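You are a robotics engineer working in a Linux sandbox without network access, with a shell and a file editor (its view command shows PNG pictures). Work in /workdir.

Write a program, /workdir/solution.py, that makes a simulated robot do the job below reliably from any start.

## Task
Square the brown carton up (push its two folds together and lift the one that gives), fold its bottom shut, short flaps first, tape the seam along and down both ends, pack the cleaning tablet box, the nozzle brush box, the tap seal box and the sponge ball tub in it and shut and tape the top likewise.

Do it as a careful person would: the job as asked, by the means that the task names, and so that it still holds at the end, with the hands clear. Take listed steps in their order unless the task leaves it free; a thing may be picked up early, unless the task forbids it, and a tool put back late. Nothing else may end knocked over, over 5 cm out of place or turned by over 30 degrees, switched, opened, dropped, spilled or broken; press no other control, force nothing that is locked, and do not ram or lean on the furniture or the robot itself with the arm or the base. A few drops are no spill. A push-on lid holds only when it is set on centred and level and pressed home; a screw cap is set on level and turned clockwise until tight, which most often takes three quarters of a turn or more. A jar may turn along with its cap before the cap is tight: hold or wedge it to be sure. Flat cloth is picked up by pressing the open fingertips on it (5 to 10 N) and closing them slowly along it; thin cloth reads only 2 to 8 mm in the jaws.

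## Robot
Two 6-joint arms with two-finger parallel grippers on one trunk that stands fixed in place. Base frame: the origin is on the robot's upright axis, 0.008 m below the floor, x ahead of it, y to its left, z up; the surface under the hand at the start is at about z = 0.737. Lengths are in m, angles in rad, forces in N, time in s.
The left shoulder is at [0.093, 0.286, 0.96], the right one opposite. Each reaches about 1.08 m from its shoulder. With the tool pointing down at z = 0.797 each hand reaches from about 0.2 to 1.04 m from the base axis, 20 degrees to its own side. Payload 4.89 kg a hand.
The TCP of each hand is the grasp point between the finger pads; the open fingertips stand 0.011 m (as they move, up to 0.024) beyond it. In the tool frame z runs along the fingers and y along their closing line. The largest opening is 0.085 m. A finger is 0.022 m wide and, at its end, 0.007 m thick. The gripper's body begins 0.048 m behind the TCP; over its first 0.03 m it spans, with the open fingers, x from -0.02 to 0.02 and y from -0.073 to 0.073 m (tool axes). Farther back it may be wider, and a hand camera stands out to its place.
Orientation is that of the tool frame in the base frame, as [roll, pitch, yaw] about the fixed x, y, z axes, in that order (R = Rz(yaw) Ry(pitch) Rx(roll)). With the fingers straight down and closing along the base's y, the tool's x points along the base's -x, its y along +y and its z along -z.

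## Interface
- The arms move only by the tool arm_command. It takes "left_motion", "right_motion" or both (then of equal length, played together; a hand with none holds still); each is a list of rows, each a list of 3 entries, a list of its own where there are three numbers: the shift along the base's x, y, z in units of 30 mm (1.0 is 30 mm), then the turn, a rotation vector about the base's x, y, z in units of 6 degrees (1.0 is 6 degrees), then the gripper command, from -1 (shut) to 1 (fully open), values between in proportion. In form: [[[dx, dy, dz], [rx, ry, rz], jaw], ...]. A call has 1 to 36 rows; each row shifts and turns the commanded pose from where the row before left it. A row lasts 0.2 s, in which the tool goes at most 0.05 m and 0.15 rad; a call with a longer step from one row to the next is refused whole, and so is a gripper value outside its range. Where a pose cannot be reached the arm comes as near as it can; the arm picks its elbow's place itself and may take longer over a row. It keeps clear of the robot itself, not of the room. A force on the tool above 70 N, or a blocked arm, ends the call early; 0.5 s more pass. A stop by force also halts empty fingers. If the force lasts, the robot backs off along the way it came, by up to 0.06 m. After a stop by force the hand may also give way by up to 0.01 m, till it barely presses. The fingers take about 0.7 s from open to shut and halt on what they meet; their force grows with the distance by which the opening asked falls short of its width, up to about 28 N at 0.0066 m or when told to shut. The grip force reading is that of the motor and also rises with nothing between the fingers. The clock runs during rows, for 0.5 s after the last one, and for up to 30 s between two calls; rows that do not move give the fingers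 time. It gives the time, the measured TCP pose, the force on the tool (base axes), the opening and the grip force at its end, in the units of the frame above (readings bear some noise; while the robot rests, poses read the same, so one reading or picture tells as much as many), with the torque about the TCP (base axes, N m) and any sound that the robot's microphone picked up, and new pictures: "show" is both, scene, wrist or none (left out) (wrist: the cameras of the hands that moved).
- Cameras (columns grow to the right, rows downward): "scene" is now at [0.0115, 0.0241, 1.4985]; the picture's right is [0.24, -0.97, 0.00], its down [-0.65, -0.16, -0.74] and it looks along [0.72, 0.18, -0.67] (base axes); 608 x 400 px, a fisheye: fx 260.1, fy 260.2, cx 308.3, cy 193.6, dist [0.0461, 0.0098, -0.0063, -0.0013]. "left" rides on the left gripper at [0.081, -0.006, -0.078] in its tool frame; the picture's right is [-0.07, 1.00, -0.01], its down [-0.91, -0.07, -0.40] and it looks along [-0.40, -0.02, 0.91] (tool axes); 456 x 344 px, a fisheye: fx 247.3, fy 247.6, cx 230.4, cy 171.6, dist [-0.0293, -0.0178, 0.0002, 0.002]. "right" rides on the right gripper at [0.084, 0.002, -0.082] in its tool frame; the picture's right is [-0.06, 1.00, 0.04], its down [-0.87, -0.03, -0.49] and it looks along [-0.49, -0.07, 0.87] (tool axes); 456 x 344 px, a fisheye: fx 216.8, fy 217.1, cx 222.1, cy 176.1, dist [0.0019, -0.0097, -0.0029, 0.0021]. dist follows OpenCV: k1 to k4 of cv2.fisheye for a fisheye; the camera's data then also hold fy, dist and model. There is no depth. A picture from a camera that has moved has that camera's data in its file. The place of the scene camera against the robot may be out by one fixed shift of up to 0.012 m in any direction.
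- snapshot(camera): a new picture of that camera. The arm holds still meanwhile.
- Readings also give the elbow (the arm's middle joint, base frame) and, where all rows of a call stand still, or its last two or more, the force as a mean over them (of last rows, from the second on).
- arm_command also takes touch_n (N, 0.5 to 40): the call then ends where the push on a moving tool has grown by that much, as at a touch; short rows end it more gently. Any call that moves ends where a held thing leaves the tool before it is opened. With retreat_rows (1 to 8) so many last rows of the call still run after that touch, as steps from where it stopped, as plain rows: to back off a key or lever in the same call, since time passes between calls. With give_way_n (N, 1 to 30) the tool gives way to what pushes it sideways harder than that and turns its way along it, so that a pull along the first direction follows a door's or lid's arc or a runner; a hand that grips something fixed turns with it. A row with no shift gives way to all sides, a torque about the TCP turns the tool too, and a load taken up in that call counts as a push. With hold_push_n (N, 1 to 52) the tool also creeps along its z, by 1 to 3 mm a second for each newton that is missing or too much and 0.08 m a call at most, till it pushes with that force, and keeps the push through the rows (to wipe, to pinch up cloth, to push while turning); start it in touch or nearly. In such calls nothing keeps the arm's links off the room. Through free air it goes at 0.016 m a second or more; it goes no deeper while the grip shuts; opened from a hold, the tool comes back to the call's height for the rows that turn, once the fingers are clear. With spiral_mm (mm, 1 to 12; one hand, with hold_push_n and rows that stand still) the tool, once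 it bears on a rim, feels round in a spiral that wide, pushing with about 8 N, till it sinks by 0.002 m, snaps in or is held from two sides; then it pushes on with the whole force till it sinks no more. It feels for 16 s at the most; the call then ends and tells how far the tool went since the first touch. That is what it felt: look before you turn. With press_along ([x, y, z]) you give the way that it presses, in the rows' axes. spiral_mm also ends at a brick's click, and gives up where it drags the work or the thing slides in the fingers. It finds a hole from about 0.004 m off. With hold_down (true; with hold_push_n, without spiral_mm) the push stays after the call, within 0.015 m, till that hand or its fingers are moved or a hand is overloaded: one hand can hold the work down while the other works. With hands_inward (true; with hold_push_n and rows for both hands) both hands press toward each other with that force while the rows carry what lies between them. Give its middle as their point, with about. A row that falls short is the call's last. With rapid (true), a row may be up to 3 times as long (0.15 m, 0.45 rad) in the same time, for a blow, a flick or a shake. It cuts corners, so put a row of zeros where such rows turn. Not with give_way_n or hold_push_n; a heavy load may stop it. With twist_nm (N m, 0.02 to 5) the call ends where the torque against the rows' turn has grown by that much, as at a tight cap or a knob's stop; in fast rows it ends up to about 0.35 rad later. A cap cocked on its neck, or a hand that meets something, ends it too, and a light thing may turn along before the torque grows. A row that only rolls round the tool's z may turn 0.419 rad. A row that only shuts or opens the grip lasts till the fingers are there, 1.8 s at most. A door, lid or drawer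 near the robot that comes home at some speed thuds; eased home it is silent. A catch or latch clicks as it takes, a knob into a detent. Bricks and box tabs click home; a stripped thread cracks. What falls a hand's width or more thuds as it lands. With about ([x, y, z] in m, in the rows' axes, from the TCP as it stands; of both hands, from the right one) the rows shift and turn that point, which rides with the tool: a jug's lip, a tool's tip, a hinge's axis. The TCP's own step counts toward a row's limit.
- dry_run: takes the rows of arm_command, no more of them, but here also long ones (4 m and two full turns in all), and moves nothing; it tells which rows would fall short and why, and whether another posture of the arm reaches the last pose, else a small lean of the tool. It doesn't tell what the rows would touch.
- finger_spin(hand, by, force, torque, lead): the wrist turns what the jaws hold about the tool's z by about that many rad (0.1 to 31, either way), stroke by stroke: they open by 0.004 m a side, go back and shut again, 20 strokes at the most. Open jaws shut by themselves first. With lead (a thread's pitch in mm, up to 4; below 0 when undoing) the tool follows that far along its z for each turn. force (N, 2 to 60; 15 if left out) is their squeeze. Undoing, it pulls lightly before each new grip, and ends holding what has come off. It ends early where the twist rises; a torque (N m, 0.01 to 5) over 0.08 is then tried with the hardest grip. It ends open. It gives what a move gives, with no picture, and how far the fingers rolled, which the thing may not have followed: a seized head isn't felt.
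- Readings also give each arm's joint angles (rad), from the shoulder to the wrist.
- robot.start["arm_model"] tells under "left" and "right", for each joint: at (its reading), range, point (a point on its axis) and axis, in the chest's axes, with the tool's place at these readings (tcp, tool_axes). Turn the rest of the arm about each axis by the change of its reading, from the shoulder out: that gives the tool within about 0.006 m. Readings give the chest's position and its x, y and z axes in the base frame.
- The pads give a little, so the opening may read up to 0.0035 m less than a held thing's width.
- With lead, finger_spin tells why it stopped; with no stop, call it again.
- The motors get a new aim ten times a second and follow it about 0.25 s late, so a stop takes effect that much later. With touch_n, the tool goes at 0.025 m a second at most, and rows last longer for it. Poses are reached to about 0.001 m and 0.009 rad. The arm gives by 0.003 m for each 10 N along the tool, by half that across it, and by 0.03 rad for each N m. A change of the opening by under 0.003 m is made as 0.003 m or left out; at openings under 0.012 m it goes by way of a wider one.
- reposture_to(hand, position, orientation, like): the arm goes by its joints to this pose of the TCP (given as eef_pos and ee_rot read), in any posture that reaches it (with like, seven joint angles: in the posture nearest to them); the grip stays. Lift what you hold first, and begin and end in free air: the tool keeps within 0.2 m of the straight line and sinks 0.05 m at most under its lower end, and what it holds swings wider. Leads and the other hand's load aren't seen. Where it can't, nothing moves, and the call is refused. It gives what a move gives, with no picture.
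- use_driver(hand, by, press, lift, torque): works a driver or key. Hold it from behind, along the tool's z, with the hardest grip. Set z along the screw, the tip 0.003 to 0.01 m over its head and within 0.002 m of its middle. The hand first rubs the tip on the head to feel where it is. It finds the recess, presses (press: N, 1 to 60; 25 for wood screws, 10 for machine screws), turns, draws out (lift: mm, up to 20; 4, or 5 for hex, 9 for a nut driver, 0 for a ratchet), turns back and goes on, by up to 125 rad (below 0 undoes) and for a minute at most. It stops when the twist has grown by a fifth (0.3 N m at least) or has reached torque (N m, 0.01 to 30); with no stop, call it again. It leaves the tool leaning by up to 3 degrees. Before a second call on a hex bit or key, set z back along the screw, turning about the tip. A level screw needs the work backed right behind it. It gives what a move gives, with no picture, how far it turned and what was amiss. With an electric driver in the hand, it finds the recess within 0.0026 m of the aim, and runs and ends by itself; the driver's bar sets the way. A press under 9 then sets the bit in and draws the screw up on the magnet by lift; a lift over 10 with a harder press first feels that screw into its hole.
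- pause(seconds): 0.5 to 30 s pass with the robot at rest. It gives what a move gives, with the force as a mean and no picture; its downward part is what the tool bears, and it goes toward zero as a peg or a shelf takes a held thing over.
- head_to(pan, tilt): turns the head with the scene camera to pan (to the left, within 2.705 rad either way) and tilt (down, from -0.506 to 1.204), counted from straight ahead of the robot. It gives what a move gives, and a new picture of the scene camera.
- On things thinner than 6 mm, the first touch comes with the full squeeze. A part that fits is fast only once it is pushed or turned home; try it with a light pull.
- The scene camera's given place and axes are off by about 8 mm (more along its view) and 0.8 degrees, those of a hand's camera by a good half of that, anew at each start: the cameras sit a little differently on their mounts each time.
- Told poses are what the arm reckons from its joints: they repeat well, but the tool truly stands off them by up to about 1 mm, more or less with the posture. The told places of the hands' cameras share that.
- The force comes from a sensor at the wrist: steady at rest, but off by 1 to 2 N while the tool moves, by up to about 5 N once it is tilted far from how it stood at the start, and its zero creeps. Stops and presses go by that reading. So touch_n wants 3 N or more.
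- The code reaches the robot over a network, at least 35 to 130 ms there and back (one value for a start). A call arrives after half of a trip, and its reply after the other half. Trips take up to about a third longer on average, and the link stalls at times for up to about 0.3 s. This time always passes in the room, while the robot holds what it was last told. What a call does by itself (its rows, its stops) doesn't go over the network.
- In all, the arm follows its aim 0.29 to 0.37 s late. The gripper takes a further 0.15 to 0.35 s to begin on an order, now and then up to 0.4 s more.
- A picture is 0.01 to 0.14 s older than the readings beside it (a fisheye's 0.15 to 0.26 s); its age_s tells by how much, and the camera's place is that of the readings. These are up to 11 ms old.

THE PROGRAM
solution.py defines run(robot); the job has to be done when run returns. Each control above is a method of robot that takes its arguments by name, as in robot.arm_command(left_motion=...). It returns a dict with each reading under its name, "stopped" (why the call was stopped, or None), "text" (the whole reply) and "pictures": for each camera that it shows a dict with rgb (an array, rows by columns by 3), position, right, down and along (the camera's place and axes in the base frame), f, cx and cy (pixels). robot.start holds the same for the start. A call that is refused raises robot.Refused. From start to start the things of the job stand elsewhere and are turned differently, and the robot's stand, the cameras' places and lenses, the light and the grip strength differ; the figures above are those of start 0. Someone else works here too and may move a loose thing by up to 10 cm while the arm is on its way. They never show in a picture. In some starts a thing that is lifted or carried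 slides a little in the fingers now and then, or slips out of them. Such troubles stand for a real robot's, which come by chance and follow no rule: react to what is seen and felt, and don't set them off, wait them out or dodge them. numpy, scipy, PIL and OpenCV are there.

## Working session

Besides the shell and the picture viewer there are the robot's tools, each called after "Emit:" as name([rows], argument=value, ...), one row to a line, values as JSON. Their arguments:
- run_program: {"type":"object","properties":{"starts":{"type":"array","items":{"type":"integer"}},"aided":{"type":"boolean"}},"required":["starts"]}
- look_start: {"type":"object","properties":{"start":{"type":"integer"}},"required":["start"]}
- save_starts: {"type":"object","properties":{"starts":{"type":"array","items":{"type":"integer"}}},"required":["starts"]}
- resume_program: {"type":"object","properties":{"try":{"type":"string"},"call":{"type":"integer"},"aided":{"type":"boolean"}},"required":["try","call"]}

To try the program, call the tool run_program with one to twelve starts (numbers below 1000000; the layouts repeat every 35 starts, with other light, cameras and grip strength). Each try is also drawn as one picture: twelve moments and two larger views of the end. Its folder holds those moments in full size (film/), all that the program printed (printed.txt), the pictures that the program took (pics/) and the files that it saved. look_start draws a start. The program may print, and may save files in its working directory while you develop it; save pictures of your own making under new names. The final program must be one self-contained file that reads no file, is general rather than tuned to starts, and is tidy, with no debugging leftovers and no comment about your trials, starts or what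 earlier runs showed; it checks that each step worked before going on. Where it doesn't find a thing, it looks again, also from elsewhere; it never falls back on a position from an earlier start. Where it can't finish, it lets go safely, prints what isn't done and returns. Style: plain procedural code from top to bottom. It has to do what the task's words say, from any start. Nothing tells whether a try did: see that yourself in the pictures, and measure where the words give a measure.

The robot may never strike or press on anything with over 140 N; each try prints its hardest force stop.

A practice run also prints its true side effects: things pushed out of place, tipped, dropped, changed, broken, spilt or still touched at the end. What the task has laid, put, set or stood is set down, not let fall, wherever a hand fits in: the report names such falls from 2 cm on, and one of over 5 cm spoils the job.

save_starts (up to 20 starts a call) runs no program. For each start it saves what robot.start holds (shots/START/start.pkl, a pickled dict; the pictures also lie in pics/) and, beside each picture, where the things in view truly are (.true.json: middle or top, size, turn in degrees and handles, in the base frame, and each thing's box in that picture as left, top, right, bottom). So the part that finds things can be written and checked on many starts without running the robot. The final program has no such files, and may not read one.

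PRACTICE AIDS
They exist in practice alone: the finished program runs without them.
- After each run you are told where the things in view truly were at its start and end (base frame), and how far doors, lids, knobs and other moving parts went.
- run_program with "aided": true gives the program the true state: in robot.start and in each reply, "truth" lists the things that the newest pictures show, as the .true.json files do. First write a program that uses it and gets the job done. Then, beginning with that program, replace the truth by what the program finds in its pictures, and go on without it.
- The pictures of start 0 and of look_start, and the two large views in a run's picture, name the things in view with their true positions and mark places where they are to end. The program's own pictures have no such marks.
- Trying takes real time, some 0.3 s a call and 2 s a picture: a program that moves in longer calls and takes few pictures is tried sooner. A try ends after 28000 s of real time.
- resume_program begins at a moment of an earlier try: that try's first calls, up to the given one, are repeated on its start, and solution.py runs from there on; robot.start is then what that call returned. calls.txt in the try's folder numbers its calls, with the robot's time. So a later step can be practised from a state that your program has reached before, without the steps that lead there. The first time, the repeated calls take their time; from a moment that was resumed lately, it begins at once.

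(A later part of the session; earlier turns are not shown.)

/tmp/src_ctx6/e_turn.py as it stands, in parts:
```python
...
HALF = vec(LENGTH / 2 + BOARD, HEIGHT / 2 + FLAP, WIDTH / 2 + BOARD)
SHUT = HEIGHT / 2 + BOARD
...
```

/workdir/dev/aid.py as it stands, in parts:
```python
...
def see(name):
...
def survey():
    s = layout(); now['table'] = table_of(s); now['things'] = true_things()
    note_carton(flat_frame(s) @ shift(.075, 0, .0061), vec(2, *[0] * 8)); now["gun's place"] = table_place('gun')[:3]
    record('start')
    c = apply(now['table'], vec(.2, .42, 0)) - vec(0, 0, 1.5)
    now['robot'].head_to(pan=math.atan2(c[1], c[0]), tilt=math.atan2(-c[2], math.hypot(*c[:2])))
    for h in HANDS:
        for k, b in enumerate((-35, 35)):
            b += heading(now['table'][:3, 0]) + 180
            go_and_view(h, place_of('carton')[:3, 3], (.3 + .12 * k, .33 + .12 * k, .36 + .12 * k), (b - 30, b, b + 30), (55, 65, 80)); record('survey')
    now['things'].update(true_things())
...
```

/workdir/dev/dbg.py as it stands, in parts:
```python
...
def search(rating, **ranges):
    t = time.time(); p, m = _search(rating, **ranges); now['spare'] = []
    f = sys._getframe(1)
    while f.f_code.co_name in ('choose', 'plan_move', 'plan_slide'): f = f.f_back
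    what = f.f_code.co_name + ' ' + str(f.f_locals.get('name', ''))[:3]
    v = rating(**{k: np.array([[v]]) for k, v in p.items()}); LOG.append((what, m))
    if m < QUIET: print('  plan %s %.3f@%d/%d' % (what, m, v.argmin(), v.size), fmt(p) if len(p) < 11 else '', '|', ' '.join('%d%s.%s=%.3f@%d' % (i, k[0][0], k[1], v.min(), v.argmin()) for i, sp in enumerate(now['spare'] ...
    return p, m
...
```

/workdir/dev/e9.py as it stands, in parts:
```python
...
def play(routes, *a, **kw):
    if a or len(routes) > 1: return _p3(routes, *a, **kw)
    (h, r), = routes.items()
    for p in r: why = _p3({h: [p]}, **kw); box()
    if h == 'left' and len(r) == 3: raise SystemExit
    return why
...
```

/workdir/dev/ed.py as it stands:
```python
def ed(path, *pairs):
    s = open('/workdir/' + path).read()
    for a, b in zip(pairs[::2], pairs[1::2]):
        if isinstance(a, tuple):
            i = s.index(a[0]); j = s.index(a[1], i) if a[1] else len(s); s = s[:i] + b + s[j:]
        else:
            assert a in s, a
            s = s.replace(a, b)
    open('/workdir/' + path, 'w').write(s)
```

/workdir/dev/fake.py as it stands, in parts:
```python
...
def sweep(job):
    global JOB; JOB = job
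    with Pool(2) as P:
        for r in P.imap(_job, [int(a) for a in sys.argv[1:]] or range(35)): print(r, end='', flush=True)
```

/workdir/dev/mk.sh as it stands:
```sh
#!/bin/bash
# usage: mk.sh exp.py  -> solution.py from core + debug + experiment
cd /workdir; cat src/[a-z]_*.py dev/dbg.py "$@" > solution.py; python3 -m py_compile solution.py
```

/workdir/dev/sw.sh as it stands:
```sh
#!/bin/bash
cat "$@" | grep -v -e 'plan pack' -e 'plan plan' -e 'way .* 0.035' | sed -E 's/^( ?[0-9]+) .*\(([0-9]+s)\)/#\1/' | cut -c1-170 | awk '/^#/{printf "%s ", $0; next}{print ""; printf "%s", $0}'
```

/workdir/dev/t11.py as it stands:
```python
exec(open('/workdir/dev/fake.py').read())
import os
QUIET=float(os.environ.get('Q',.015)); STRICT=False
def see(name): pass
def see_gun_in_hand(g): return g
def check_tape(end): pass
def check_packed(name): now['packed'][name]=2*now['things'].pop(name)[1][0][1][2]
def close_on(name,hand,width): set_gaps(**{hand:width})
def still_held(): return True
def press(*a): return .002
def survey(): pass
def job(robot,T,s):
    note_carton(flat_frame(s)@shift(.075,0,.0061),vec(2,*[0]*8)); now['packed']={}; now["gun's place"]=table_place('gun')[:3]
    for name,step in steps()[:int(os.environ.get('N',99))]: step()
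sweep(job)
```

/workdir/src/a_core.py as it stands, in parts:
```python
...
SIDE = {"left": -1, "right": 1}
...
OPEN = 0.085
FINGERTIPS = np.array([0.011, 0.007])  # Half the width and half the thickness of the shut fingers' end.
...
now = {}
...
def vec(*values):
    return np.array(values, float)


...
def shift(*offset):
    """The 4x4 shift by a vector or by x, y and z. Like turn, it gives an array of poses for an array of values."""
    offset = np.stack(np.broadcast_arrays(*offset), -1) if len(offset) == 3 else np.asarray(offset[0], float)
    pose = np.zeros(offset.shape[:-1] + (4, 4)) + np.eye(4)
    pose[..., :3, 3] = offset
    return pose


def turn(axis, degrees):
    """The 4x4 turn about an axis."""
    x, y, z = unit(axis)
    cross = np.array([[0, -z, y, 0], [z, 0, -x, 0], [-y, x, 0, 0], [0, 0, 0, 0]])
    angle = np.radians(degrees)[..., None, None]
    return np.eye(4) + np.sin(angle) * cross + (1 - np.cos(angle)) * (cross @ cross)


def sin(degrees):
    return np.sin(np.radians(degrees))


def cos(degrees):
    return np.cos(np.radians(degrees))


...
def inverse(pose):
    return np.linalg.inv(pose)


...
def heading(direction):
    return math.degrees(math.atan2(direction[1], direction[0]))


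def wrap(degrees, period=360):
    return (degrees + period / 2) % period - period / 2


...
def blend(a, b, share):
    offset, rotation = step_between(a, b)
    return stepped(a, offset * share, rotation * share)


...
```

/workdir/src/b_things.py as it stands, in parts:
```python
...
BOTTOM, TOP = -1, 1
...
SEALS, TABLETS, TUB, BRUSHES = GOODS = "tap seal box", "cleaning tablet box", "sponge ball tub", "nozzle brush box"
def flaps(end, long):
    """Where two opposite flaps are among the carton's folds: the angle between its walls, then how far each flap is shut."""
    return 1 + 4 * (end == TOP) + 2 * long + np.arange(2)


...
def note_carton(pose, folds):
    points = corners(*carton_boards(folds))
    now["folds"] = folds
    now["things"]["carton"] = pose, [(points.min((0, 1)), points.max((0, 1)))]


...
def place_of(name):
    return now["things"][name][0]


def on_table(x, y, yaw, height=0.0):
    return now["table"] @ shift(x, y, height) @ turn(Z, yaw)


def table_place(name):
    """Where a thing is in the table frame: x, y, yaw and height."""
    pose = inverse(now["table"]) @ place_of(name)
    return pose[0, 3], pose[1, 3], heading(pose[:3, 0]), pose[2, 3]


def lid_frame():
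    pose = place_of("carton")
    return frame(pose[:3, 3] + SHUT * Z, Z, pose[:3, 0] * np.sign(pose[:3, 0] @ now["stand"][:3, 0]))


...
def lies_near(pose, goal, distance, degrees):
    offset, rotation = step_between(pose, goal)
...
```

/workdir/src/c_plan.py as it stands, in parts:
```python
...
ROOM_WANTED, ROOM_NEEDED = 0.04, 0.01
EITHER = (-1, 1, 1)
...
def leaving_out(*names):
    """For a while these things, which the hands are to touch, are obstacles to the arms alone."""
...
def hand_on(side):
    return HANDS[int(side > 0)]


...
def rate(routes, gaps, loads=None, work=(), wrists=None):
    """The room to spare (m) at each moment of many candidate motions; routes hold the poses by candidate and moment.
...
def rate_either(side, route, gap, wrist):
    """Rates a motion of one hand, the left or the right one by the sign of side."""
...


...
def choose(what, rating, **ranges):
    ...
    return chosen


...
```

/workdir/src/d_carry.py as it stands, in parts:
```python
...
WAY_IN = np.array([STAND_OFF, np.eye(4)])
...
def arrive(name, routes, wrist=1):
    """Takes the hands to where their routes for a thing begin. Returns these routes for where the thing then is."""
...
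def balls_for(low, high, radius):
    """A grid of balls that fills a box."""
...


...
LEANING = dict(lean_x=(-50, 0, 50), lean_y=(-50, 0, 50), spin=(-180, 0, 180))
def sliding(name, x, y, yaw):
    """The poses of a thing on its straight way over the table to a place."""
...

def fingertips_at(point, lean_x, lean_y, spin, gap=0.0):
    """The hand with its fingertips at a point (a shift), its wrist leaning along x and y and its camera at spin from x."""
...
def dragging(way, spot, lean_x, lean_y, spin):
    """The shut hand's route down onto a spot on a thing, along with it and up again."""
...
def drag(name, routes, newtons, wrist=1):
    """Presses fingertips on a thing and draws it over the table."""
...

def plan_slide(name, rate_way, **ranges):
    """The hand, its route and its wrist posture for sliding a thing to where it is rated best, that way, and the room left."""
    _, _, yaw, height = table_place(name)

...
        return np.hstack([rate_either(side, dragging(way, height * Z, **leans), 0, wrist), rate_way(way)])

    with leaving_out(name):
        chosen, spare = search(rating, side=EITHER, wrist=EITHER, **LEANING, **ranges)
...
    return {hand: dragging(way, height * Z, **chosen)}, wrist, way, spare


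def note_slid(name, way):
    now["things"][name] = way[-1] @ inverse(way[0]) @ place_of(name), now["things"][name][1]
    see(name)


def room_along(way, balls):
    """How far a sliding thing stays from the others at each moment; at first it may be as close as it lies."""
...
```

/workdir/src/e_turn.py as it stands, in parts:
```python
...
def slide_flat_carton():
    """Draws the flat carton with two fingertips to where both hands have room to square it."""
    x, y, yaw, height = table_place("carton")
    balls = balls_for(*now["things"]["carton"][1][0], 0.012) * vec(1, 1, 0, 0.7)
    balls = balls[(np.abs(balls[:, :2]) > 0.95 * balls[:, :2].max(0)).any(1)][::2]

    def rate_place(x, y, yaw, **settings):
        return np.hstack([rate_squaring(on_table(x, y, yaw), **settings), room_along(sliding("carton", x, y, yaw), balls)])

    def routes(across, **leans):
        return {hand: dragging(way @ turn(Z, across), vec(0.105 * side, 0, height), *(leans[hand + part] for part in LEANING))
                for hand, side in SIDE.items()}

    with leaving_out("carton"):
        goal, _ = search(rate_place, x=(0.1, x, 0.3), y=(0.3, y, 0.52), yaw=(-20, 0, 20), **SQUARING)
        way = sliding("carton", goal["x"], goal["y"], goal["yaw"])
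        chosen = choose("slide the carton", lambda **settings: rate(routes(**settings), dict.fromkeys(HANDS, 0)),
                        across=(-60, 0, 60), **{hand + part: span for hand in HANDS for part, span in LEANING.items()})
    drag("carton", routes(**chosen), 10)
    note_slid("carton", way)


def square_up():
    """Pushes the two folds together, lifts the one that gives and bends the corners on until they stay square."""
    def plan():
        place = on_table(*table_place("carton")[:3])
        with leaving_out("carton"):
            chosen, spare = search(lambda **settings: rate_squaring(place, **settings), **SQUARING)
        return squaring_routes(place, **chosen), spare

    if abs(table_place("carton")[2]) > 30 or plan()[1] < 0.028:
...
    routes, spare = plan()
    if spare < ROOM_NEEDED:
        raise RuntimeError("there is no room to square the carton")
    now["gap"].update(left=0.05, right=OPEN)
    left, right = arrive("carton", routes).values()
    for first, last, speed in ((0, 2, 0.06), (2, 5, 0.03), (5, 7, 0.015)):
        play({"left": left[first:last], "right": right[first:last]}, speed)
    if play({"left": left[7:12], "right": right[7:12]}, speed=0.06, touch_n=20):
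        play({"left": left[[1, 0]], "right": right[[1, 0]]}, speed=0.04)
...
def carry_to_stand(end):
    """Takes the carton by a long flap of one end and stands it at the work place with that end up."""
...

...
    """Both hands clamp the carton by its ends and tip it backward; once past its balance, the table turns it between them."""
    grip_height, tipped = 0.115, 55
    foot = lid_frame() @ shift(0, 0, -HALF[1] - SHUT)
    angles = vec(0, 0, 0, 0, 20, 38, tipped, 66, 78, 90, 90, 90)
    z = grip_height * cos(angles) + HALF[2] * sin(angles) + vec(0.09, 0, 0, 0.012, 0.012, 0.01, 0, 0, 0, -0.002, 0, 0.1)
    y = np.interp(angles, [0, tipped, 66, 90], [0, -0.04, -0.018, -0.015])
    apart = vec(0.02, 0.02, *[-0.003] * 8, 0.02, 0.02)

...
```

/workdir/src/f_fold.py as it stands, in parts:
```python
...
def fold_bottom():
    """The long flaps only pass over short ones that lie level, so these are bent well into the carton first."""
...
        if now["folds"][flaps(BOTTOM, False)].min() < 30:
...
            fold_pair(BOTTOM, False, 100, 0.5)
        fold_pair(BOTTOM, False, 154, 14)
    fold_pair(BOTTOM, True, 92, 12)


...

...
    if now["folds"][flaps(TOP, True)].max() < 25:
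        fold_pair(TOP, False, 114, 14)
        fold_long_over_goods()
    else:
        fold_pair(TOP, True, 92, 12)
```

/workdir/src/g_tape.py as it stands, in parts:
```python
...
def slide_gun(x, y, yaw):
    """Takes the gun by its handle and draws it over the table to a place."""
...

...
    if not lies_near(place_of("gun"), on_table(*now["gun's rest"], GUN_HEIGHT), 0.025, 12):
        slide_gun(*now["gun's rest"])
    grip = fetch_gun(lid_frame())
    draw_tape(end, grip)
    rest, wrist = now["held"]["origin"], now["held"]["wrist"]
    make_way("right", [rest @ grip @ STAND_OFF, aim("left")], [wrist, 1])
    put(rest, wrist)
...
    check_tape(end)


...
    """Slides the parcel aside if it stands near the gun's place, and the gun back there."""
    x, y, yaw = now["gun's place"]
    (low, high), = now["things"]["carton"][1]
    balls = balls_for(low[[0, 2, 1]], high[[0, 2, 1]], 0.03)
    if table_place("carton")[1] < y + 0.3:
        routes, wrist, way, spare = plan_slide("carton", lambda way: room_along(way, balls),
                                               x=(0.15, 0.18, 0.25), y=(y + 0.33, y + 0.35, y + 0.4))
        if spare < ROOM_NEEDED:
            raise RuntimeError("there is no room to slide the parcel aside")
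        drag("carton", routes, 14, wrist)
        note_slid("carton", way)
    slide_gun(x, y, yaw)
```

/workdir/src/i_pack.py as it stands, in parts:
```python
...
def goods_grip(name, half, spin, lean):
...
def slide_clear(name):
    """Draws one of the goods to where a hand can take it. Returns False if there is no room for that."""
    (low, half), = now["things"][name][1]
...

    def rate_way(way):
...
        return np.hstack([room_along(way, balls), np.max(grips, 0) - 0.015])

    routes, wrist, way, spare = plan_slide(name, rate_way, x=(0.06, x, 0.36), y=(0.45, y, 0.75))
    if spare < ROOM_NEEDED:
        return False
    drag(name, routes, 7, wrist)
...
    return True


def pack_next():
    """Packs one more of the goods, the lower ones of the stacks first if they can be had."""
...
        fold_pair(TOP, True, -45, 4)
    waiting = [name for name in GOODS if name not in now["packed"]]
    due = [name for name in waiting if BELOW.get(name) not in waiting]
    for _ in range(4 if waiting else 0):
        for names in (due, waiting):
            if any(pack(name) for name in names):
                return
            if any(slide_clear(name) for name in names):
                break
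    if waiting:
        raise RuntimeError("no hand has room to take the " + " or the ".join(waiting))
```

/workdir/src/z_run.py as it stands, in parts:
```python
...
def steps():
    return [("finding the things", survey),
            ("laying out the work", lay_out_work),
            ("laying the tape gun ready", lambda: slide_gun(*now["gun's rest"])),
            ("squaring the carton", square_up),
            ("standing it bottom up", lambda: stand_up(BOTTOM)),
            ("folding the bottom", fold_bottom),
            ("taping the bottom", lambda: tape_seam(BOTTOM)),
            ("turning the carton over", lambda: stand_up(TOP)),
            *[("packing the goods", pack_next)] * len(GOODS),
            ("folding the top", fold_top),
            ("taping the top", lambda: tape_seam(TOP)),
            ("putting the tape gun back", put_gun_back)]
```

Emit:
run_program(starts=[4,22], aided=true)

```text
start 4: the program ran to its end; ended at 234 s after 113 calls; force stops 0; side effects: none; picture: runs/075_start4/film.png
truly, at the start (base frame, m): cleaning tablet box middle [0.734, 0.186, 0.738], turned -16.0 degrees; brown carton inside top [0.669, 0.006, 0.801], turned -151.0 degrees; nozzle brush box middle [0.858, 0.084, 0.735], turned -45.0 degrees; tap seal box middle [0.77, 0.263, 0.735], turned 133.0 degrees; sponge ball tub middle [1.011, 0.134, 0.74], turned -12.0 degrees; brown carton back top flap middle [0.602, -0.183, 0.734], turned to 0.0 degrees (shut 90.0, open 0.0); brown carton back wall middle [0.559, -0.105, 0.734], turned to 178.0 degrees (shut 90.0, open 0.0); red tape gun middle [0.57, -0.328, 0.752], turned -7.0 degrees; brown carton front top flap middle [0.733, -0.111, 0.724], turned to 0.0 degrees (shut 90.0,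 open 0.0); brown carton left top flap middle [0.762, -0.091, 0.731], turned to 0.0 degrees (shut 90.0, open 0.0); brown carton back bottom flap middle [0.516, -0.027, 0.734], turned to 0.0 degrees (shut 90.0, open 0.0); brown carton left wall middle [0.721, -0.016, 0.731], turned to 2.0 degrees (shut 90.0, open 0.0); brown carton right bottom flap middle [0.488, -0.048, 0.727], turned to -0.0 degrees (shut 90.0, open 0.0); brown carton front bottom flap middle [0.648, 0.045, 0.724], turned to 0.0 degrees (shut 90.0, open 0.0); brown carton left bottom flap middle [0.681, 0.058, 0.731], turned to 0.0 degrees (shut 90.0, open 0.0)
truly, at the end (base frame, m): brown carton middle [0.557, -0.168, 0.849], turned 32.0 degrees; cleaning tablet box middle [0.734, 0.186, 0.738], turned -16.0 degrees; brown carton inside top [0.516, -0.103, 0.894], turned 32.0 degrees; nozzle brush box middle [0.858, 0.084, 0.735], turned -45.0 degrees; tap seal box middle [0.77, 0.263, 0.735], turned 133.0 degrees; sponge ball tub middle [1.011, 0.134, 0.74], turned -12.0 degrees; brown carton back bottom flap middle [0.498, -0.026, 0.938], turned to -0.4 degrees (shut 90.0, open 0.0); brown carton left bottom flap middle [0.433, -0.156, 0.934], turned to -0.0 degrees (shut 90.0, open 0.0); brown carton back wall middle [0.498, -0.026, 0.849], turned to 100.0 degrees (shut 90.0, open 0.0); brown carton front bottom flap middle [0.557, -0.168, 0.938], turned to 0.1 degrees (shut 90.0, open 0.0); brown carton right bottom flap middle [0.623, -0.037, 0.934], turned to 0.0 degrees (shut 90.0, open 0.0); brown carton left wall middle [0.433, -0.156, 0.849], turned to 80.0 degrees (shut 90.0, open 0.0); brown carton right wall middle [0.622, -0.037, 0.849], turned to 80.0 degrees (shut 90.0, open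 0.0); brown carton back top flap middle [0.498, -0.026, 0.76], turned to -0.0 degrees (shut 90.0, open 0.0); brown carton left top flap middle [0.433, -0.156, 0.764], turned to 0.0 degrees (shut 90.0, open 0.0); brown carton right top flap middle [0.623, -0.038, 0.764], turned to -0.0 degrees (shut 90.0, open 0.0)
truly, parts that move: brown carton back top flap turns from 90 (shut) to 0 (open) degrees: 0 at the start, 0 to 0 on the way, -0 at the end; brown carton back wall turns from 90 (shut) to 0 (open) degrees: 178 at the start, 45.4 to 178 on the way, 100 at the end; brown carton front top flap turns from 90 (shut) to 0 (open) degrees: 0 at the start, 0 to 0.1 on the way, 0.1 at the end; brown carton left top flap turns from 90 (shut) to 0 (open) degrees: 0 at the start, 0 to 0 on the way, 0 at the end; brown carton back bottom flap turns from 90 (shut) to 0 (open) degrees: 0 at the start, -1.8 to 1.2 on the way, -0.4 at the end; brown carton left wall turns from 90 (shut) to 0 (open) degrees: 2 at the start, 2 to 134.6 on the way, 80 at the end; brown carton right bottom flap turns from 90 (shut) to 0 (open) degrees: -0 at the start, -0 to -0 on the way, 0 at the end; brown carton front bottom flap turns from 90 (shut) to 0 (open) degrees: 0 at the start, 0 to 0.1 on the way, 0.1 at the end
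S0@1 S1@24 S2@25 S3@42    [50] carton off (-2 3 -0|9)
   [74] carton off (3 14 0|7)
   [91] carton off (7 12 -0|1)
S4@92    folds [80  0  0  0  0  0  0  0  0]
   [110] carton off (-23 -13 1|1)
FAIL standing it bottom up the carton does not stand where it should ['<lambda>:1487', 'stand_up:1102']
[110]  L p(392 101 932) e(-1 0 1) F(1.2 -0.7 -0.4) w50.0 R p(473 -43 1011) e(0 -0 -1) F(0.8 -0.9 4.8) w30.9

start 22: the program ran to its end; ended at 147 s after 81 calls; force stops 1, the hardest at 79 N; side effects: parcel left is still touched; parcel hangs over the edge; picture: runs/075_start22/film.png
truly, at the start (base frame, m): brown carton middle [0.558, -0.098, 0.73], turned -117.0 degrees; cleaning tablet box middle [0.842, 0.036, 0.745], turned 64.0 degrees; brown carton inside top [0.518, -0.078, 0.807], turned -117.0 degrees; nozzle brush box middle [0.618, 0.096, 0.742], turned 154.0 degrees; tap seal box middle [0.765, 0.122, 0.742], turned 70.0 degrees; sponge ball tub middle [0.654, 0.258, 0.745], turned -111.0 degrees; brown carton back top flap middle [0.569, -0.272, 0.739], turned to 0.0 degrees (shut 90.0, open 0.0); brown carton front top flap middle [0.637, -0.138, 0.73], turned to 0.0 degrees (shut 90.0, open 0.0); brown carton left top flap middle [0.65, -0.105, 0.737], turned to 0.0 degrees (shut 90.0, open 0.0); brown carton back wall middle [0.49, -0.232, 0.739], turned to 178.0 degrees (shut 90.0, open 0.0); brown carton left wall middle [0.574, -0.067, 0.737], turned to 2.0 degrees (shut 90.0, open 0.0); brown carton back bottom flap middle [0.411, -0.192, 0.739], turned to 0.0 degrees (shut 90.0, open 0.0); brown carton front bottom flap middle [0.479, -0.058, 0.73], turned to 0.0 degrees (shut 90.0, open 0.0); brown carton left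 bottom flap middle [0.498, -0.028, 0.737], turned to 0.0 degrees (shut 90.0, open 0.0); carton leaflet middle [0.908, -0.309, 0.861], turned -123.0 degrees; red tape gun middle [0.48, -0.425, 0.757], turned -30.0 degrees
truly, at the end (base frame, m): brown carton middle [0.469, -0.046, 0.737], turned -32.0 degrees; cleaning tablet box middle [0.842, 0.036, 0.745], turned 64.0 degrees; brown carton inside top [0.435, -0.077, 0.812], turned -32.0 degrees; nozzle brush box middle [0.618, 0.096, 0.742], turned 154.0 degrees; tap seal box middle [0.765, 0.122, 0.742], turned 70.0 degrees; sponge ball tub middle [0.654, 0.258, 0.745], turned -111.0 degrees; brown carton left wall middle [0.439, -0.027, 0.737], turned to 2.0 degrees (shut 90.0, open 0.0); brown carton left bottom flap middle [0.394, -0.099, 0.737], turned to -0.0 degrees (shut 90.0, open 0.0); brown carton left top flap middle [0.485, 0.045, 0.738], turned to 0.0 degrees (shut 90.0, open 0.0); brown carton front bottom flap middle [0.422, -0.121, 0.737], turned to 0.3 degrees (shut 90.0, open 0.0); brown carton front top flap middle [0.517, 0.029, 0.737], turned to 0.1 degrees (shut 90.0, open 0.0); brown carton back wall middle [0.593, -0.125, 0.77], turned to 178.0 degrees (shut 90.0, open 0.0); brown carton right top flap middle [0.669, -0.072, 0.769], turned to -0.0 degrees (shut 90.0, open 0.0); brown carton back bottom flap middle [0.546, -0.2, 0.77], turned to 0.0 degrees (shut 90.0, open 0.0); brown carton back top flap middle [0.641, -0.05, 0.77], turned to 0.0 degrees (shut 90.0, open 0.0); carton leaflet middle [0.908, -0.309, 0.861], turned -123.0 degrees
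truly, parts that move: brown carton back top flap turns from 90 (shut) to 0 (open) degrees: 0 at the start, 0 to 0 on the way, 0 at the end; brown carton front top flap turns from 90 (shut) to 0 (open) degrees: 0 at the start, 0 to 0.1 on the way, 0.1 at the end; brown carton left top flap turns from 90 (shut) to 0 (open) degrees: 0 at the start, 0 to 0 on the way, 0 at the end; brown carton back wall turns from 90 (shut) to 0 (open) degrees: 178 at the start, 178 to 178 on the way, 178 at the end; brown carton left wall turns from 90 (shut) to 0 (open) degrees: 2 at the start, 2 to 2 on the way, 2 at the end; brown carton back bottom flap turns from 90 (shut) to 0 (open) degrees: 0 at the start, 0 to 0 on the way, 0 at the end; brown carton front bottom flap turns from 90 (shut) to 0 (open) degrees: 0 at the start, 0 to 0.3 on the way, 0.3 at the end; brown carton left bottom flap turns from 90 (shut) to 0 (open) degrees: 0 at the start, 0 to 0.1 on the way, -0 at the end
S0@1 S1@24   plan lay_out_work  0.013@14/37 x=0.11 y=0.30 yaw=-144 ahead=-0.07 ahead=-16 ahead=-13 aside=0.06 aside=-9 aside=50 aside=217 | 1l.room=0.013@10 3l.room=0.013@10 3l.reach=0.014@7
  plan lay_out_work  0.021@3/4 x=0.13 y=0.10 yaw=-20 wrist=1 | 0l.room=0.021@1 0l.work=0.024@1 0l.joints=0.023@1
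S2@25 S3@40    [68] carton off (6 -18 -0|6)
  [78] STOP stopped in row 12 (left hand): the force on the tool passed its limit at 79 N (the readings are from after the stop); the commanded pose is now the measured one
FAIL squaring the carton a move was cut short: stopped in row 12 (left hand): the force on the tool passed its limit at 79 N (the readings are from after the stop); the commanded pose is now the measured one ['square_up:1022', 'play:1546', 'play:254']
[78]  L p(408 -9 752) e(0 0 0) F(-1.6 0.5 -1.3) w50.4 R p(640 -164 904) e(0 0 0) F(0.5 -1.6 1.7) w85.7
```

View /workdir/runs/075_start22/film.png

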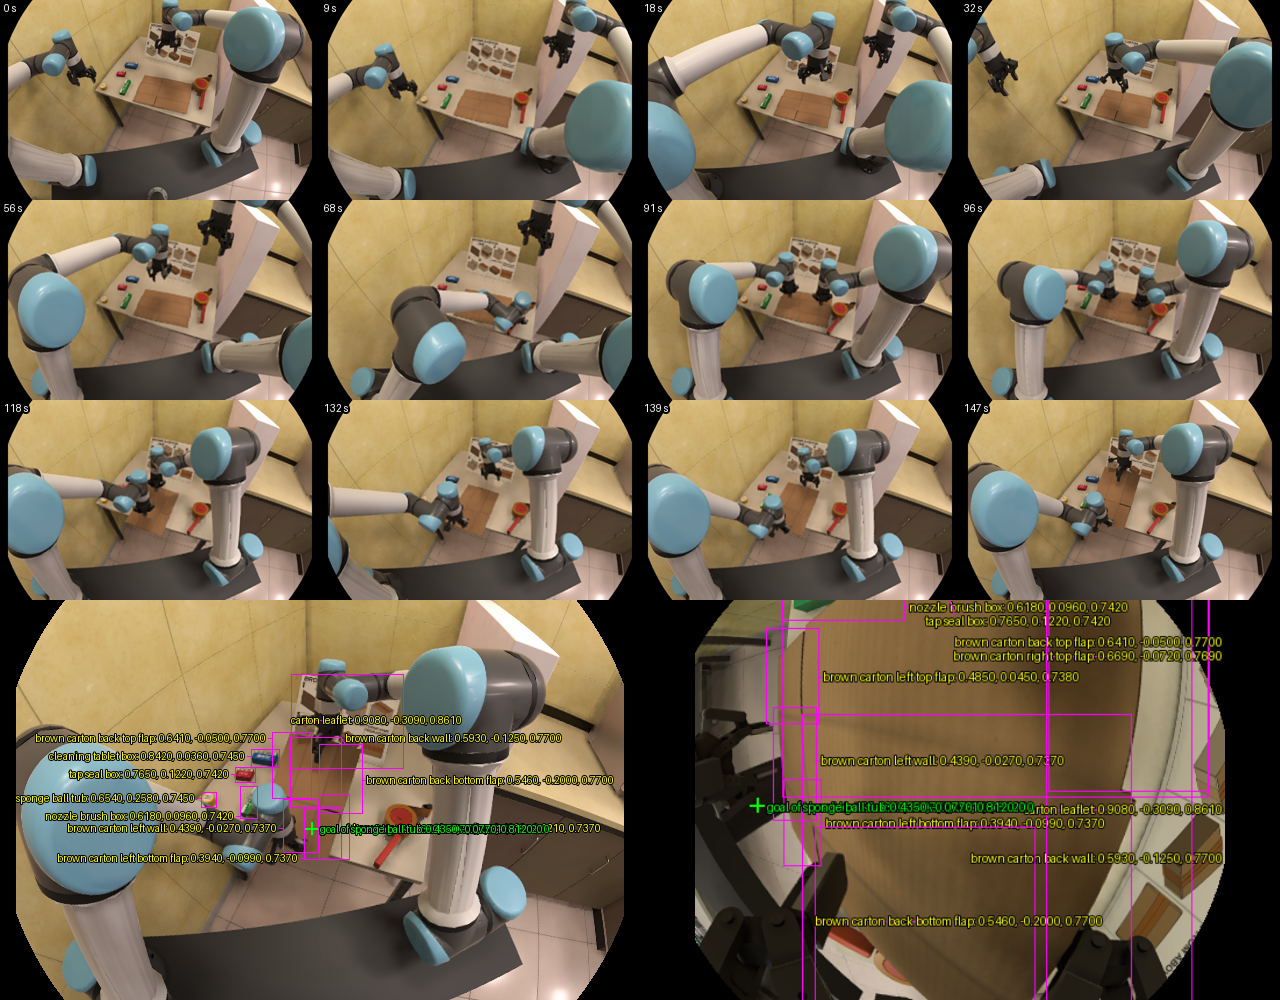

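```bash
cd /workdir && python3 - <<'E'
exec(open('/workdir/dev/ed.py').read())
ed('src/e_turn.py','''    if abs(table_place("carton")[2]) > 30 or plan()[1] < 0.028:
        slide_flat_carton()
''','''    for wanted in (0.028, 0.018):
        if abs(wrap(table_place("carton")[2] + 90)) > 28 or plan()[1] < wanted:
            slide_flat_carton()
''','yaw=(-20, 0, 20)','yaw=(-112, -90, -68)',
('def lay_down',None),'''def clamp_and_move(way, tipped):
    """Both hands clamp the standing carton by its ends and take the line between them along a way, tipping it by these angles."""
    moments = [0, 0, *range(len(way)), -1, -1]
    way, tipped = shift(0, 0, np.r_[0.09, np.zeros(len(way) + 2), 0.1]) @ way[moments], tipped[moments]
    apart = np.r_[0.02, 0.02, [-0.003] * (len(way) - 4), 0.02, 0.02]
    spans = {"_rock": (-60, -tipped[-1] / 3, 30), "_lean": (20, 25, 60), "_camera": EITHER}

    def routes(**settings):
        poses = {}
        for hand, side in SIDE.items():
            rock, lean, camera = (settings[hand + part] for part in spans)
            point = way @ shift(side * (HALF[0] + apart + FINGERTIPS[0] * cos(lean)), 0, 0)
            poses[hand] = fingertips_at(point, side * lean, rock + np.minimum(tipped, 55), 90 - 90 * side * camera, 0.01)
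        return poses

    def rating(**settings):
        return rate(routes(**settings), now["gap"], work=[(way @ turn(X, -tipped) @ clamped, *now["things"]["carton"][1][0])])

    now["gap"].update(left=0.01, right=0.01)
    clamped = inverse(way[1]) @ place_of("carton")
    with leaving_out("carton"):
        chosen = choose("clamp the carton", rating, **{hand + part: span for hand in HANDS for part, span in spans.items()})
    play(arrive("carton", routes(**chosen)), speed=0.05, spin=0.3)
    note_carton(way[-2] @ turn(X, -tipped[-1]) @ clamped, now["folds"])
    see("carton")


def lay_down():
    """Tips the carton off its flaps onto its side; once it is past its balance, the table turns it between the fingers."""
    angles = vec(0, 0, 20, 38, 55, 66, 78, 90)
    z = 0.115 * cos(angles) + HALF[2] * sin(angles) + vec(0, 0.012, 0.012, 0.01, 0, 0, 0, -0.002)
    y = np.interp(angles, [0, 55, 66, 90], [0, -0.04, -0.018, -0.015])
    clamp_and_move(lid_frame() @ shift(0, y, z - HALF[1] - SHUT), angles)


def slide_carton(goal):
    """Slides the standing carton to a place on the table, unless it is there."""
    def middle():
        return lid_frame() @ shift(0, 0, -SHUT)

    goal = goal @ shift(0, 0, table_place("carton")[3])
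    for distance in (0.012, 0.02):
        if not lies_near(middle(), goal, distance, 5):
            clamp_and_move(np.array([blend(middle(), goal, share) for share in np.linspace(0, 1, 5)]), np.zeros(5))
    if not lies_near(middle(), goal, 0.025, 8):
        raise RuntimeError("the carton does not stand where it should")


def stand_up(end):
    """Sees to it that the carton stands at the work place with this end up."""
    if place_of("carton")[2, 1] * end < -0.9:
        slide_carton(now["stand"])
        lay_down()
    if place_of("carton")[2, 1] * end < 0.9:
        carry_to_stand(end)
    if place_of("carton")[2, 1] * end < 0.9:
        raise RuntimeError("the carton has fallen over")
    slide_carton(now["stand"])
''')
ed('src/g_tape.py',('def put_gun_back',None),'''def put_gun_back():
    """Slides the parcel clear of the table's edge and of the gun's place, and the gun back there."""
    slide_carton(on_table(0.18, max(now["gun's place"][1] + 0.33, 0.42), heading(now["stand"][:3, 0] @ now["table"][:3, :3])))
    slide_gun(*now["gun's place"])
''','def tape_seam(end):\n','def tape_seam(end):\n    stand_up(end)\n')
ed('src/f_fold.py','''            stand_up(BOTTOM)
''','','''    if now["folds"][flaps(BOTTOM, True)].max() < 25:''','''    stand_up(BOTTOM)
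    if now["folds"][flaps(BOTTOM, True)].max() < 25:''','def fold_top():\n','def fold_top():\n    stand_up(TOP)\n')
ed('src/d_carry.py',('def plan_slide','def note_slid'),'')
ed('src/i_pack.py',('    x, y, _, _ = table_place(name)','    note_slid(name, way)'),'''    x, y, yaw, height = table_place(name)
    balls = balls_for(low, half, 0.012)

    def rating(side, wrist, x, y, **leans):
        way = sliding(name, x, y, yaw)
        grips = [rate({hand: way[:, -1:] @ goods_grip(SEALS, half, spin, 4)[0] @ WAY_IN}, {hand: OPEN}).min(1, keepdims=True)
                 for hand in HANDS for spin in (1, -1)]
        return np.hstack([rate_either(side, dragging(way, height * Z, **leans), 0, wrist), room_along(way, balls), np.max(grips, 0) - 0.015])

    with leaving_out(name):
        chosen, spare = search(rating, side=EITHER, wrist=EITHER, x=(0.06, x, 0.36), y=(0.45, y, 0.75), **LEANING)
    if spare < ROOM_NEEDED:
        return False
    hand, wrist, way = hand_on(chosen.pop("side")), chosen.pop("wrist"), sliding(name, chosen.pop("x"), chosen.pop("y"), yaw)
    drag(name, {hand: dragging(way, height * Z, **chosen)}, 7, wrist)
''','''    if now["folds"][flaps(TOP, True)].max() > -8:''','''    stand_up(TOP)
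    if now["folds"][flaps(TOP, True)].max() > -8:''')
ed('dev/aid.py',"    for h in HANDS:\n        for k, b","    for h in HANDS * globals().get('VIEWS', 0):\n        for k, b")
E
export OMP_NUM_THREADS=1 OPENBLAS_NUM_THREADS=1; (python3 dev/t11.py > /tmp/sw1.txt 2>&1 &) ; echo "VIEWS=1" > dev/e9.py; dev/mk.sh dev/aid.py dev/e9.py; sleep 100; dev/sw.sh /tmp/sw1.txt
```

```text
# 0 # 1 # 2 # 3 
```

Emit:
run_program(starts=[4,22], aided=true)

```text
start 4: the program ran to its end; ended at 546 s after 238 calls; force stops 0; side effects: parcel back top is still touched; picture: runs/076_start4/film.png
truly, at the start (base frame, m): cleaning tablet box middle [0.734, 0.186, 0.738], turned -16.0 degrees; brown carton inside top [0.669, 0.006, 0.801], turned -151.0 degrees; nozzle brush box middle [0.858, 0.084, 0.735], turned -45.0 degrees; tap seal box middle [0.77, 0.263, 0.735], turned 133.0 degrees; sponge ball tub middle [1.011, 0.134, 0.74], turned -12.0 degrees; brown carton back top flap middle [0.602, -0.183, 0.734], turned to 0.0 degrees (shut 90.0, open 0.0); brown carton back wall middle [0.559, -0.105, 0.734], turned to 178.0 degrees (shut 90.0, open 0.0); red tape gun middle [0.57, -0.328, 0.752], turned -7.0 degrees; brown carton front top flap middle [0.733, -0.111, 0.724], turned to 0.0 degrees (shut 90.0, open 0.0); brown carton left top flap middle [0.762, -0.091, 0.731], turned to 0.0 degrees (shut 90.0, open 0.0); brown carton back bottom flap middle [0.516, -0.027, 0.734], turned to 0.0 degrees (shut 90.0, open 0.0); brown carton left wall middle [0.721, -0.016, 0.731], turned to 2.0 degrees (shut 90.0, open 0.0); brown carton right bottom flap middle [0.488, -0.048, 0.727], turned to -0.0 degrees (shut 90.0, open 0.0); brown carton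 front bottom flap middle [0.648, 0.045, 0.724], turned to 0.0 degrees (shut 90.0, open 0.0); brown carton left bottom flap middle [0.681, 0.058, 0.731], turned to 0.0 degrees (shut 90.0, open 0.0)
truly, at the end (base frame, m): brown carton middle [0.585, -0.143, 0.887], turned 22.0 degrees; brown carton inside top [0.56, -0.181, 0.963], turned 22.0 degrees; nozzle brush box middle [0.858, 0.084, 0.735], turned -45.0 degrees; tap seal box middle [0.77, 0.263, 0.735], turned 133.0 degrees; sponge ball tub middle [1.011, 0.134, 0.74], turned -12.0 degrees; brown carton back top flap middle [0.491, -0.049, 1.003], turned to 1.1 degrees (shut 90.0, open 0.0); brown carton back wall middle [0.514, -0.133, 1.023], turned to 92.0 degrees (shut 90.0, open 0.0); brown carton right top flap middle [0.62, -0.02, 0.987], turned to -0.0 degrees (shut 90.0, open 0.0); brown carton left top flap middle [0.434, -0.095, 0.887], turned to 0.0 degrees (shut 90.0, open 0.0); brown carton front top flap middle [0.561, -0.059, 0.869], turned to 1.2 degrees (shut 90.0, open 0.0); brown carton back bottom flap middle [0.547, -0.182, 1.0], turned to 90.3 degrees (shut 90.0, open 0.0); brown carton right wall middle [0.643, -0.1, 1.005], turned to 88.0 degrees (shut 90.0, open 0.0); brown carton left wall middle [0.457, -0.175, 0.905], turned to 88.0 degrees (shut 90.0, open 0.0); brown carton right bottom flap middle [0.623, -0.157, 0.998], turned to 90.0 degrees (shut 90.0, open 0.0); brown carton left bottom flap middle [0.502, -0.207, 0.93], turned to 90.0 degrees (shut 90.0, open 0.0); brown carton front bottom flap middle [0.58, -0.188, 0.93], turned to 90.3 degrees (shut 90.0, open 0.0)
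truly, parts that move: brown carton back top flap turns from 90 (shut) to 0 (open) degrees: 0 at the start, 0 to 1.4 on the way, 1.1 at the end; brown carton back wall turns from 90 (shut) to 0 (open) degrees: 178 at the start, 45 to 178 on the way, 92 at the end; brown carton front top flap turns from 90 (shut) to 0 (open) degrees: 0 at the start, 0 to 1.2 on the way, 1.2 at the end; brown carton left top flap turns from 90 (shut) to 0 (open) degrees: 0 at the start, 0 to 0 on the way, 0 at the end; brown carton back bottom flap turns from 90 (shut) to 0 (open) degrees: 0 at the start, 0 to 90.3 on the way, 90.3 at the end; brown carton left wall turns from 90 (shut) to 0 (open) degrees: 2 at the start, 2 to 135 on the way, 88 at the end; brown carton right bottom flap turns from 90 (shut) to 0 (open) degrees: -0 at the start, -6.1 to 146.2 on the way, 90 at the end; brown carton front bottom flap turns from 90 (shut) to 0 (open) degrees: 0 at the start, 0 to 90.3 on the way, 90.3 at the end
S0@1 S1@24 S2@25 S3@42   plan plan  -0.016@11/14 twist=-1 camer=1 sway=0.00 | 0l.reach=-0.016@11
   [50] carton off (-1 4 -0|9)
   [73] carton off (7 2 0|2)
S4@93    folds [77  0  0  0  0  0  0  0  1]
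   [109] carton off (18 -22 1|15)
  plan clamp_and_move  0.021@3/9 lrock=-18 llean=39 lcame=1 rrock=-55 rlean=36 rcame=1 | 0r.work=0.021@3 0r.joints=0.021@0
   folds [90  0  0  0  0  0  0  0  1]
S5@120    folds [90 50 48  0  0  0  0  0  1]
   folds [88 91 89 49 48  0  0  1  1]
   [158] carton off (3 -5 0|3)
S6@159    in hand [ 0.0028 -0.001  -0.0022] 1.1
  [192] STOP stopped in row 3 (right hand): the held thing left the tool; the commanded pose is now the measured one
  [198] ['heard: snap']
   heard 10 1
S7@211 FAIL turning the carton over it found no way there; nothing moved ['<lambda>:1487', 'stand_up:1099', 'carry_to_stand:1041', 'put:867', 'carry:850', 'travel:606', 'go_by_joints:611', 'g:1507', 'call:68', '_answer:54']
[234]  L p(488 -18 999) e(-0 0 0) F(-0.6 0.8 -3.2) w3.6 R p(409 -361 1168) e(0 -0 0) F(-0.2 0.6 0.4) w10.1

start 22: the program ran to its end; ended at 340 s after 157 calls; force stops 0; side effects: none; picture: runs/076_start22/film.png
truly, at the start (base frame, m): brown carton middle [0.558, -0.098, 0.73], turned -117.0 degrees; cleaning tablet box middle [0.842, 0.036, 0.745], turned 64.0 degrees; brown carton inside top [0.518, -0.078, 0.807], turned -117.0 degrees; nozzle brush box middle [0.618, 0.096, 0.742], turned 154.0 degrees; tap seal box middle [0.765, 0.122, 0.742], turned 70.0 degrees; sponge ball tub middle [0.654, 0.258, 0.745], turned -111.0 degrees; brown carton back top flap middle [0.569, -0.272, 0.739], turned to 0.0 degrees (shut 90.0, open 0.0); brown carton front top flap middle [0.637, -0.138, 0.73], turned to 0.0 degrees (shut 90.0, open 0.0); brown carton left top flap middle [0.65, -0.105, 0.737], turned to 0.0 degrees (shut 90.0, open 0.0); brown carton back wall middle [0.49, -0.232, 0.739], turned to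 178.0 degrees (shut 90.0, open 0.0); brown carton left wall middle [0.574, -0.067, 0.737], turned to 2.0 degrees (shut 90.0, open 0.0); brown carton back bottom flap middle [0.411, -0.192, 0.739], turned to 0.0 degrees (shut 90.0, open 0.0); brown carton front bottom flap middle [0.479, -0.058, 0.73], turned to 0.0 degrees (shut 90.0, open 0.0); brown carton left bottom flap middle [0.498, -0.028, 0.737], turned to 0.0 degrees (shut 90.0, open 0.0); carton leaflet middle [0.908, -0.309, 0.861], turned -123.0 degrees; red tape gun middle [0.48, -0.425, 0.757], turned -30.0 degrees
truly, at the end (base frame, m): brown carton middle [0.481, -0.094, 0.855], turned -176.0 degrees; cleaning tablet box middle [0.842, 0.036, 0.745], turned 64.0 degrees; brown carton inside top [0.486, -0.17, 0.899], turned -176.0 degrees; nozzle brush box middle [0.618, 0.096, 0.742], turned 154.0 degrees; tap seal box middle [0.765, 0.122, 0.742], turned 70.0 degrees; sponge ball tub middle [0.654, 0.258, 0.745], turned -111.0 degrees; brown carton front bottom flap middle [0.483, -0.123, 0.93], turned to 49.9 degrees (shut 90.0, open 0.0); brown carton back bottom flap middle [0.487, -0.218, 0.93], turned to 49.4 degrees (shut 90.0, open 0.0); brown carton left bottom flap middle [0.559, -0.165, 0.901], turned to 90.1 degrees (shut 90.0, open 0.0); brown carton right bottom flap middle [0.412, -0.176, 0.902], turned to 89.3 degrees (shut 90.0, open 0.0); brown carton back wall middle [0.489, -0.247, 0.855], turned to 90.8 degrees (shut 90.0, open 0.0); brown carton left wall middle [0.597, -0.164, 0.855], turned to 89.2 degrees (shut 90.0, open 0.0); brown carton right wall middle [0.373, -0.178, 0.855], turned to 89.2 degrees (shut 90.0, open 0.0); brown carton back top flap middle [0.489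, -0.247, 0.766], turned to 1.0 degrees (shut 90.0, open 0.0); brown carton front top flap middle [0.481, -0.094, 0.766], turned to 0.6 degrees (shut 90.0, open 0.0); brown carton left top flap middle [0.597, -0.164, 0.77], turned to -0.0 degrees (shut 90.0, open 0.0)
truly, parts that move: brown carton back top flap turns from 90 (shut) to 0 (open) degrees: 0 at the start, 0 to 1 on the way, 1 at the end; brown carton front top flap turns from 90 (shut) to 0 (open) degrees: 0 at the start, -0.3 to 0.6 on the way, 0.6 at the end; brown carton left top flap turns from 90 (shut) to 0 (open) degrees: 0 at the start, 0 to 0 on the way, -0 at the end; brown carton back wall turns from 90 (shut) to 0 (open) degrees: 178 at the start, 45 to 178 on the way, 90.8 at the end; brown carton left wall turns from 90 (shut) to 0 (open) degrees: 2 at the start, 2 to 135 on the way, 89.2 at the end; brown carton back bottom flap turns from 90 (shut) to 0 (open) degrees: 0 at the start, 0 to 84.4 on the way, 49.4 at the end; brown carton front bottom flap turns from 90 (shut) to 0 (open) degrees: 0 at the start, 0 to 85.3 on the way, 49.9 at the end; brown carton left bottom flap turns from 90 (shut) to 0 (open) degrees: 0 at the start, 0 to 148.6 on the way, 90.1 at the end
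S0@1 S1@24   plan lay_out_work  0.013@14/37 x=0.11 y=0.30 yaw=-144 ahead=-0.07 ahead=-16 ahead=-13 aside=0.06 aside=-9 aside=50 aside=217 | 1l.room=0.013@10 3l.room=0.013@10 3l.reach=0.014@7
  plan lay_out_work  0.021@3/4 x=0.13 y=0.10 yaw=-20 wrist=1 | 0l.room=0.021@1 0l.work=0.024@1 0l.joints=0.023@1
S2@25 S3@40   plan plan  -0.038@1/14 twist=-1 camer=1 sway=12 | 0r.things=-0.038@1
  plan slide_flat_carton  0.024@11/21 x=0.17 y=0.36 yaw=-112 twist=1 camer=-1 sway=0.45 | 0l.room=0.024@11
   [68] carton off (-4 -1 -0|0)
  plan plan  0.026@11/14 twist=1 camer=-1 sway=0.00 | 0l.room=0.026@11
  plan plan  0.026@11/14 twist=1 camer=-1 sway=0.00 | 0l.room=0.026@11
   [87] carton off (12 -12 1|1)
S4@88    folds [76  0  0  1  0  0  0  0  0]
   [105] carton off (-7 32 1|16)
  plan clamp_and_move  0.021@1/9 lrock=-27 llean=40 lcame=1 rrock=-47 rlean=39 rcame=1 | 0l.work=0.023@3 0r.work=0.022@6 0r.joints=0.021@1
   folds [91  0  0  1  0  0  0  0  0]
S5@117    folds [89 49 49  1  0  0  0  0  0]
   [153] carton off (0 5 0|1)
S6@154   plan fetch_gun  0.009@1/2 wrist=1 | 0l.things=0.009@1 0l.work=0.009@1
FAIL taping the bottom there is no room to take the gun ['<lambda>:1486', 'tape_seam:1369', 'fetch_gun:1328', 'choose:533']
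[154]  L p(485 -121 1030) e(-0 -1 0) F(-0.6 -0.7 -0.1) w0.0 R p(484 -230 1030) e(1 1 -0) F(-0.4 0.3 0.8) w0.0
```

```bash
cd /workdir; dev/sw.sh /tmp/sw1.txt; echo; ls runs/076_start4/pics | tail -42 | grep png | tr '\n' ' '; cat dev/pics.py
```

```text
# 0 # 1 # 2 # 3 # 4 # 5 # 6 # 7 # 8 # 9 #10 #11 
  [1] model: ['right part -0.001'] travel 233#12 
  [2] model: ['right part 0.011'] travel 233#13 
  [1] model: ['right part 0.011'] travel 233#14 #15 
  [1] model: ['right part -0.006'] travel 233#16 
  [1] model: ['right part 0.005'] travel 233#17 #18 #19 
  [1] model: ['right part -0.001'] travel 233
  plan slide_clear tap 0.012@12/17 side=-1 wrist=1 x=0.36 y=0.69 lean_=-20 lean_=-19 spin=84 | #20 #21 #22 
  plan lay_out_work  0.013@14/37 x=0.11 y=0.30 yaw=-144 ahead=-0.07 ahead=-16 ahead=-13 aside=0.06 aside=-9 aside=50 aside=217 | 1l.room=0.013@10 3l.room=0.013@10 3l.reac
  plan draw_tape  0.013@13/18 ahead=-0.05 ahead=-18 ahead=-2 aside=0.00 aside=3 aside=31 aside=75 | 1l.room=0.013@10 1l.reach=0.014@7
  FAIL the right hand cannot reach where it has to go ['job:14', 'pack_next:72', '<genexpr>:72', 'pack:33', 'carry:84', 'travel:223']#23 #24 #25 #26 #27 
201_scene.png 202_left.png 203_right.png 205_scene.png 206_left.png 207_right.png 237_scene.png 238_left.png 239_right.png 244_scene.png 245_left.png 246_right.png 249_scene.png 250_left.png 251_right.png 257_scene.png 258_left.png 259_right.png 265_scene.png 266_left.png 267_right.png import sys,glob
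from PIL import Image, ImageDraw
# usage: pics.py out cols scale files...
out,cols,sc=sys.argv[1],int(sys.argv[2]),float(sys.argv[3]); fs=sys.argv[4:]
ims=[Image.open(f).convert('RGB') for f in fs]
w=int(max(i.width for i in ims)*sc); h=int(max(i.height for i in ims)*sc)
M=Image.new('RGB',(cols*w,((len(ims)+cols-1)//cols)*h))
for k,(i,f) in enumerate(zip(ims,fs)):
    i=i.resize((int(i.width*sc),int(i.height*sc)),Image.LANCZOS); ImageDraw.Draw(i).text((4,4),f.replace('runs/',''),fill='yellow')
    M.paste(i,((k%cols)*w,(k//cols)*h))
M.save(out)
```

```bash
cd /workdir && P=runs/076_start4/pics; python3 dev/pics.py dev/v.png 3 0.85 $P/20[567]_*.png $P/23[789]_*.png $P/24[456]_*.png; cat > dev/t12.py <<'E'
src=open('/workdir/dev/t11.py').read().replace('sweep(job)','')
exec(src)
_sj=solve_joints
def solve_joints(hand,poses,wrist=1): return _sj(hand,poses,1)
QUIET=.02
sweep(job)
E
export OMP_NUM_THREADS=1 OPENBLAS_NUM_THREADS=1; sleep 120; dev/sw.sh /tmp/sw1.txt | tail -5;  (python3 dev/t12.py > /tmp/sw2.txt 2>&1 &)
```

```text
  plan slide_clear tap 0.012@12/17 side=-1 wrist=1 x=0.36 y=0.69 lean_=-20 lean_=-19 spin=84 | #20 #21 #22 
  plan lay_out_work  0.013@14/37 x=0.11 y=0.30 yaw=-144 ahead=-0.07 ahead=-16 ahead=-13 aside=0.06 aside=-9 aside=50 aside=217 | 1l.room=0.013@10 3l.room=0.013@10 3l.reac
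  plan draw_tape  0.013@13/18 ahead=-0.05 ahead=-18 ahead=-2 aside=0.00 aside=3 aside=31 aside=75 | 1l.room=0.013@10 1l.reach=0.014@7
  FAIL the right hand cannot reach where it has to go ['job:14', 'pack_next:72', '<genexpr>:72', 'pack:33', 'carry:84', 'travel:223']#23 #24 #25 #26 #27 #28 #29 #30 
  [1] model: ['right part -0.006'] travel 233#31 #32 
```

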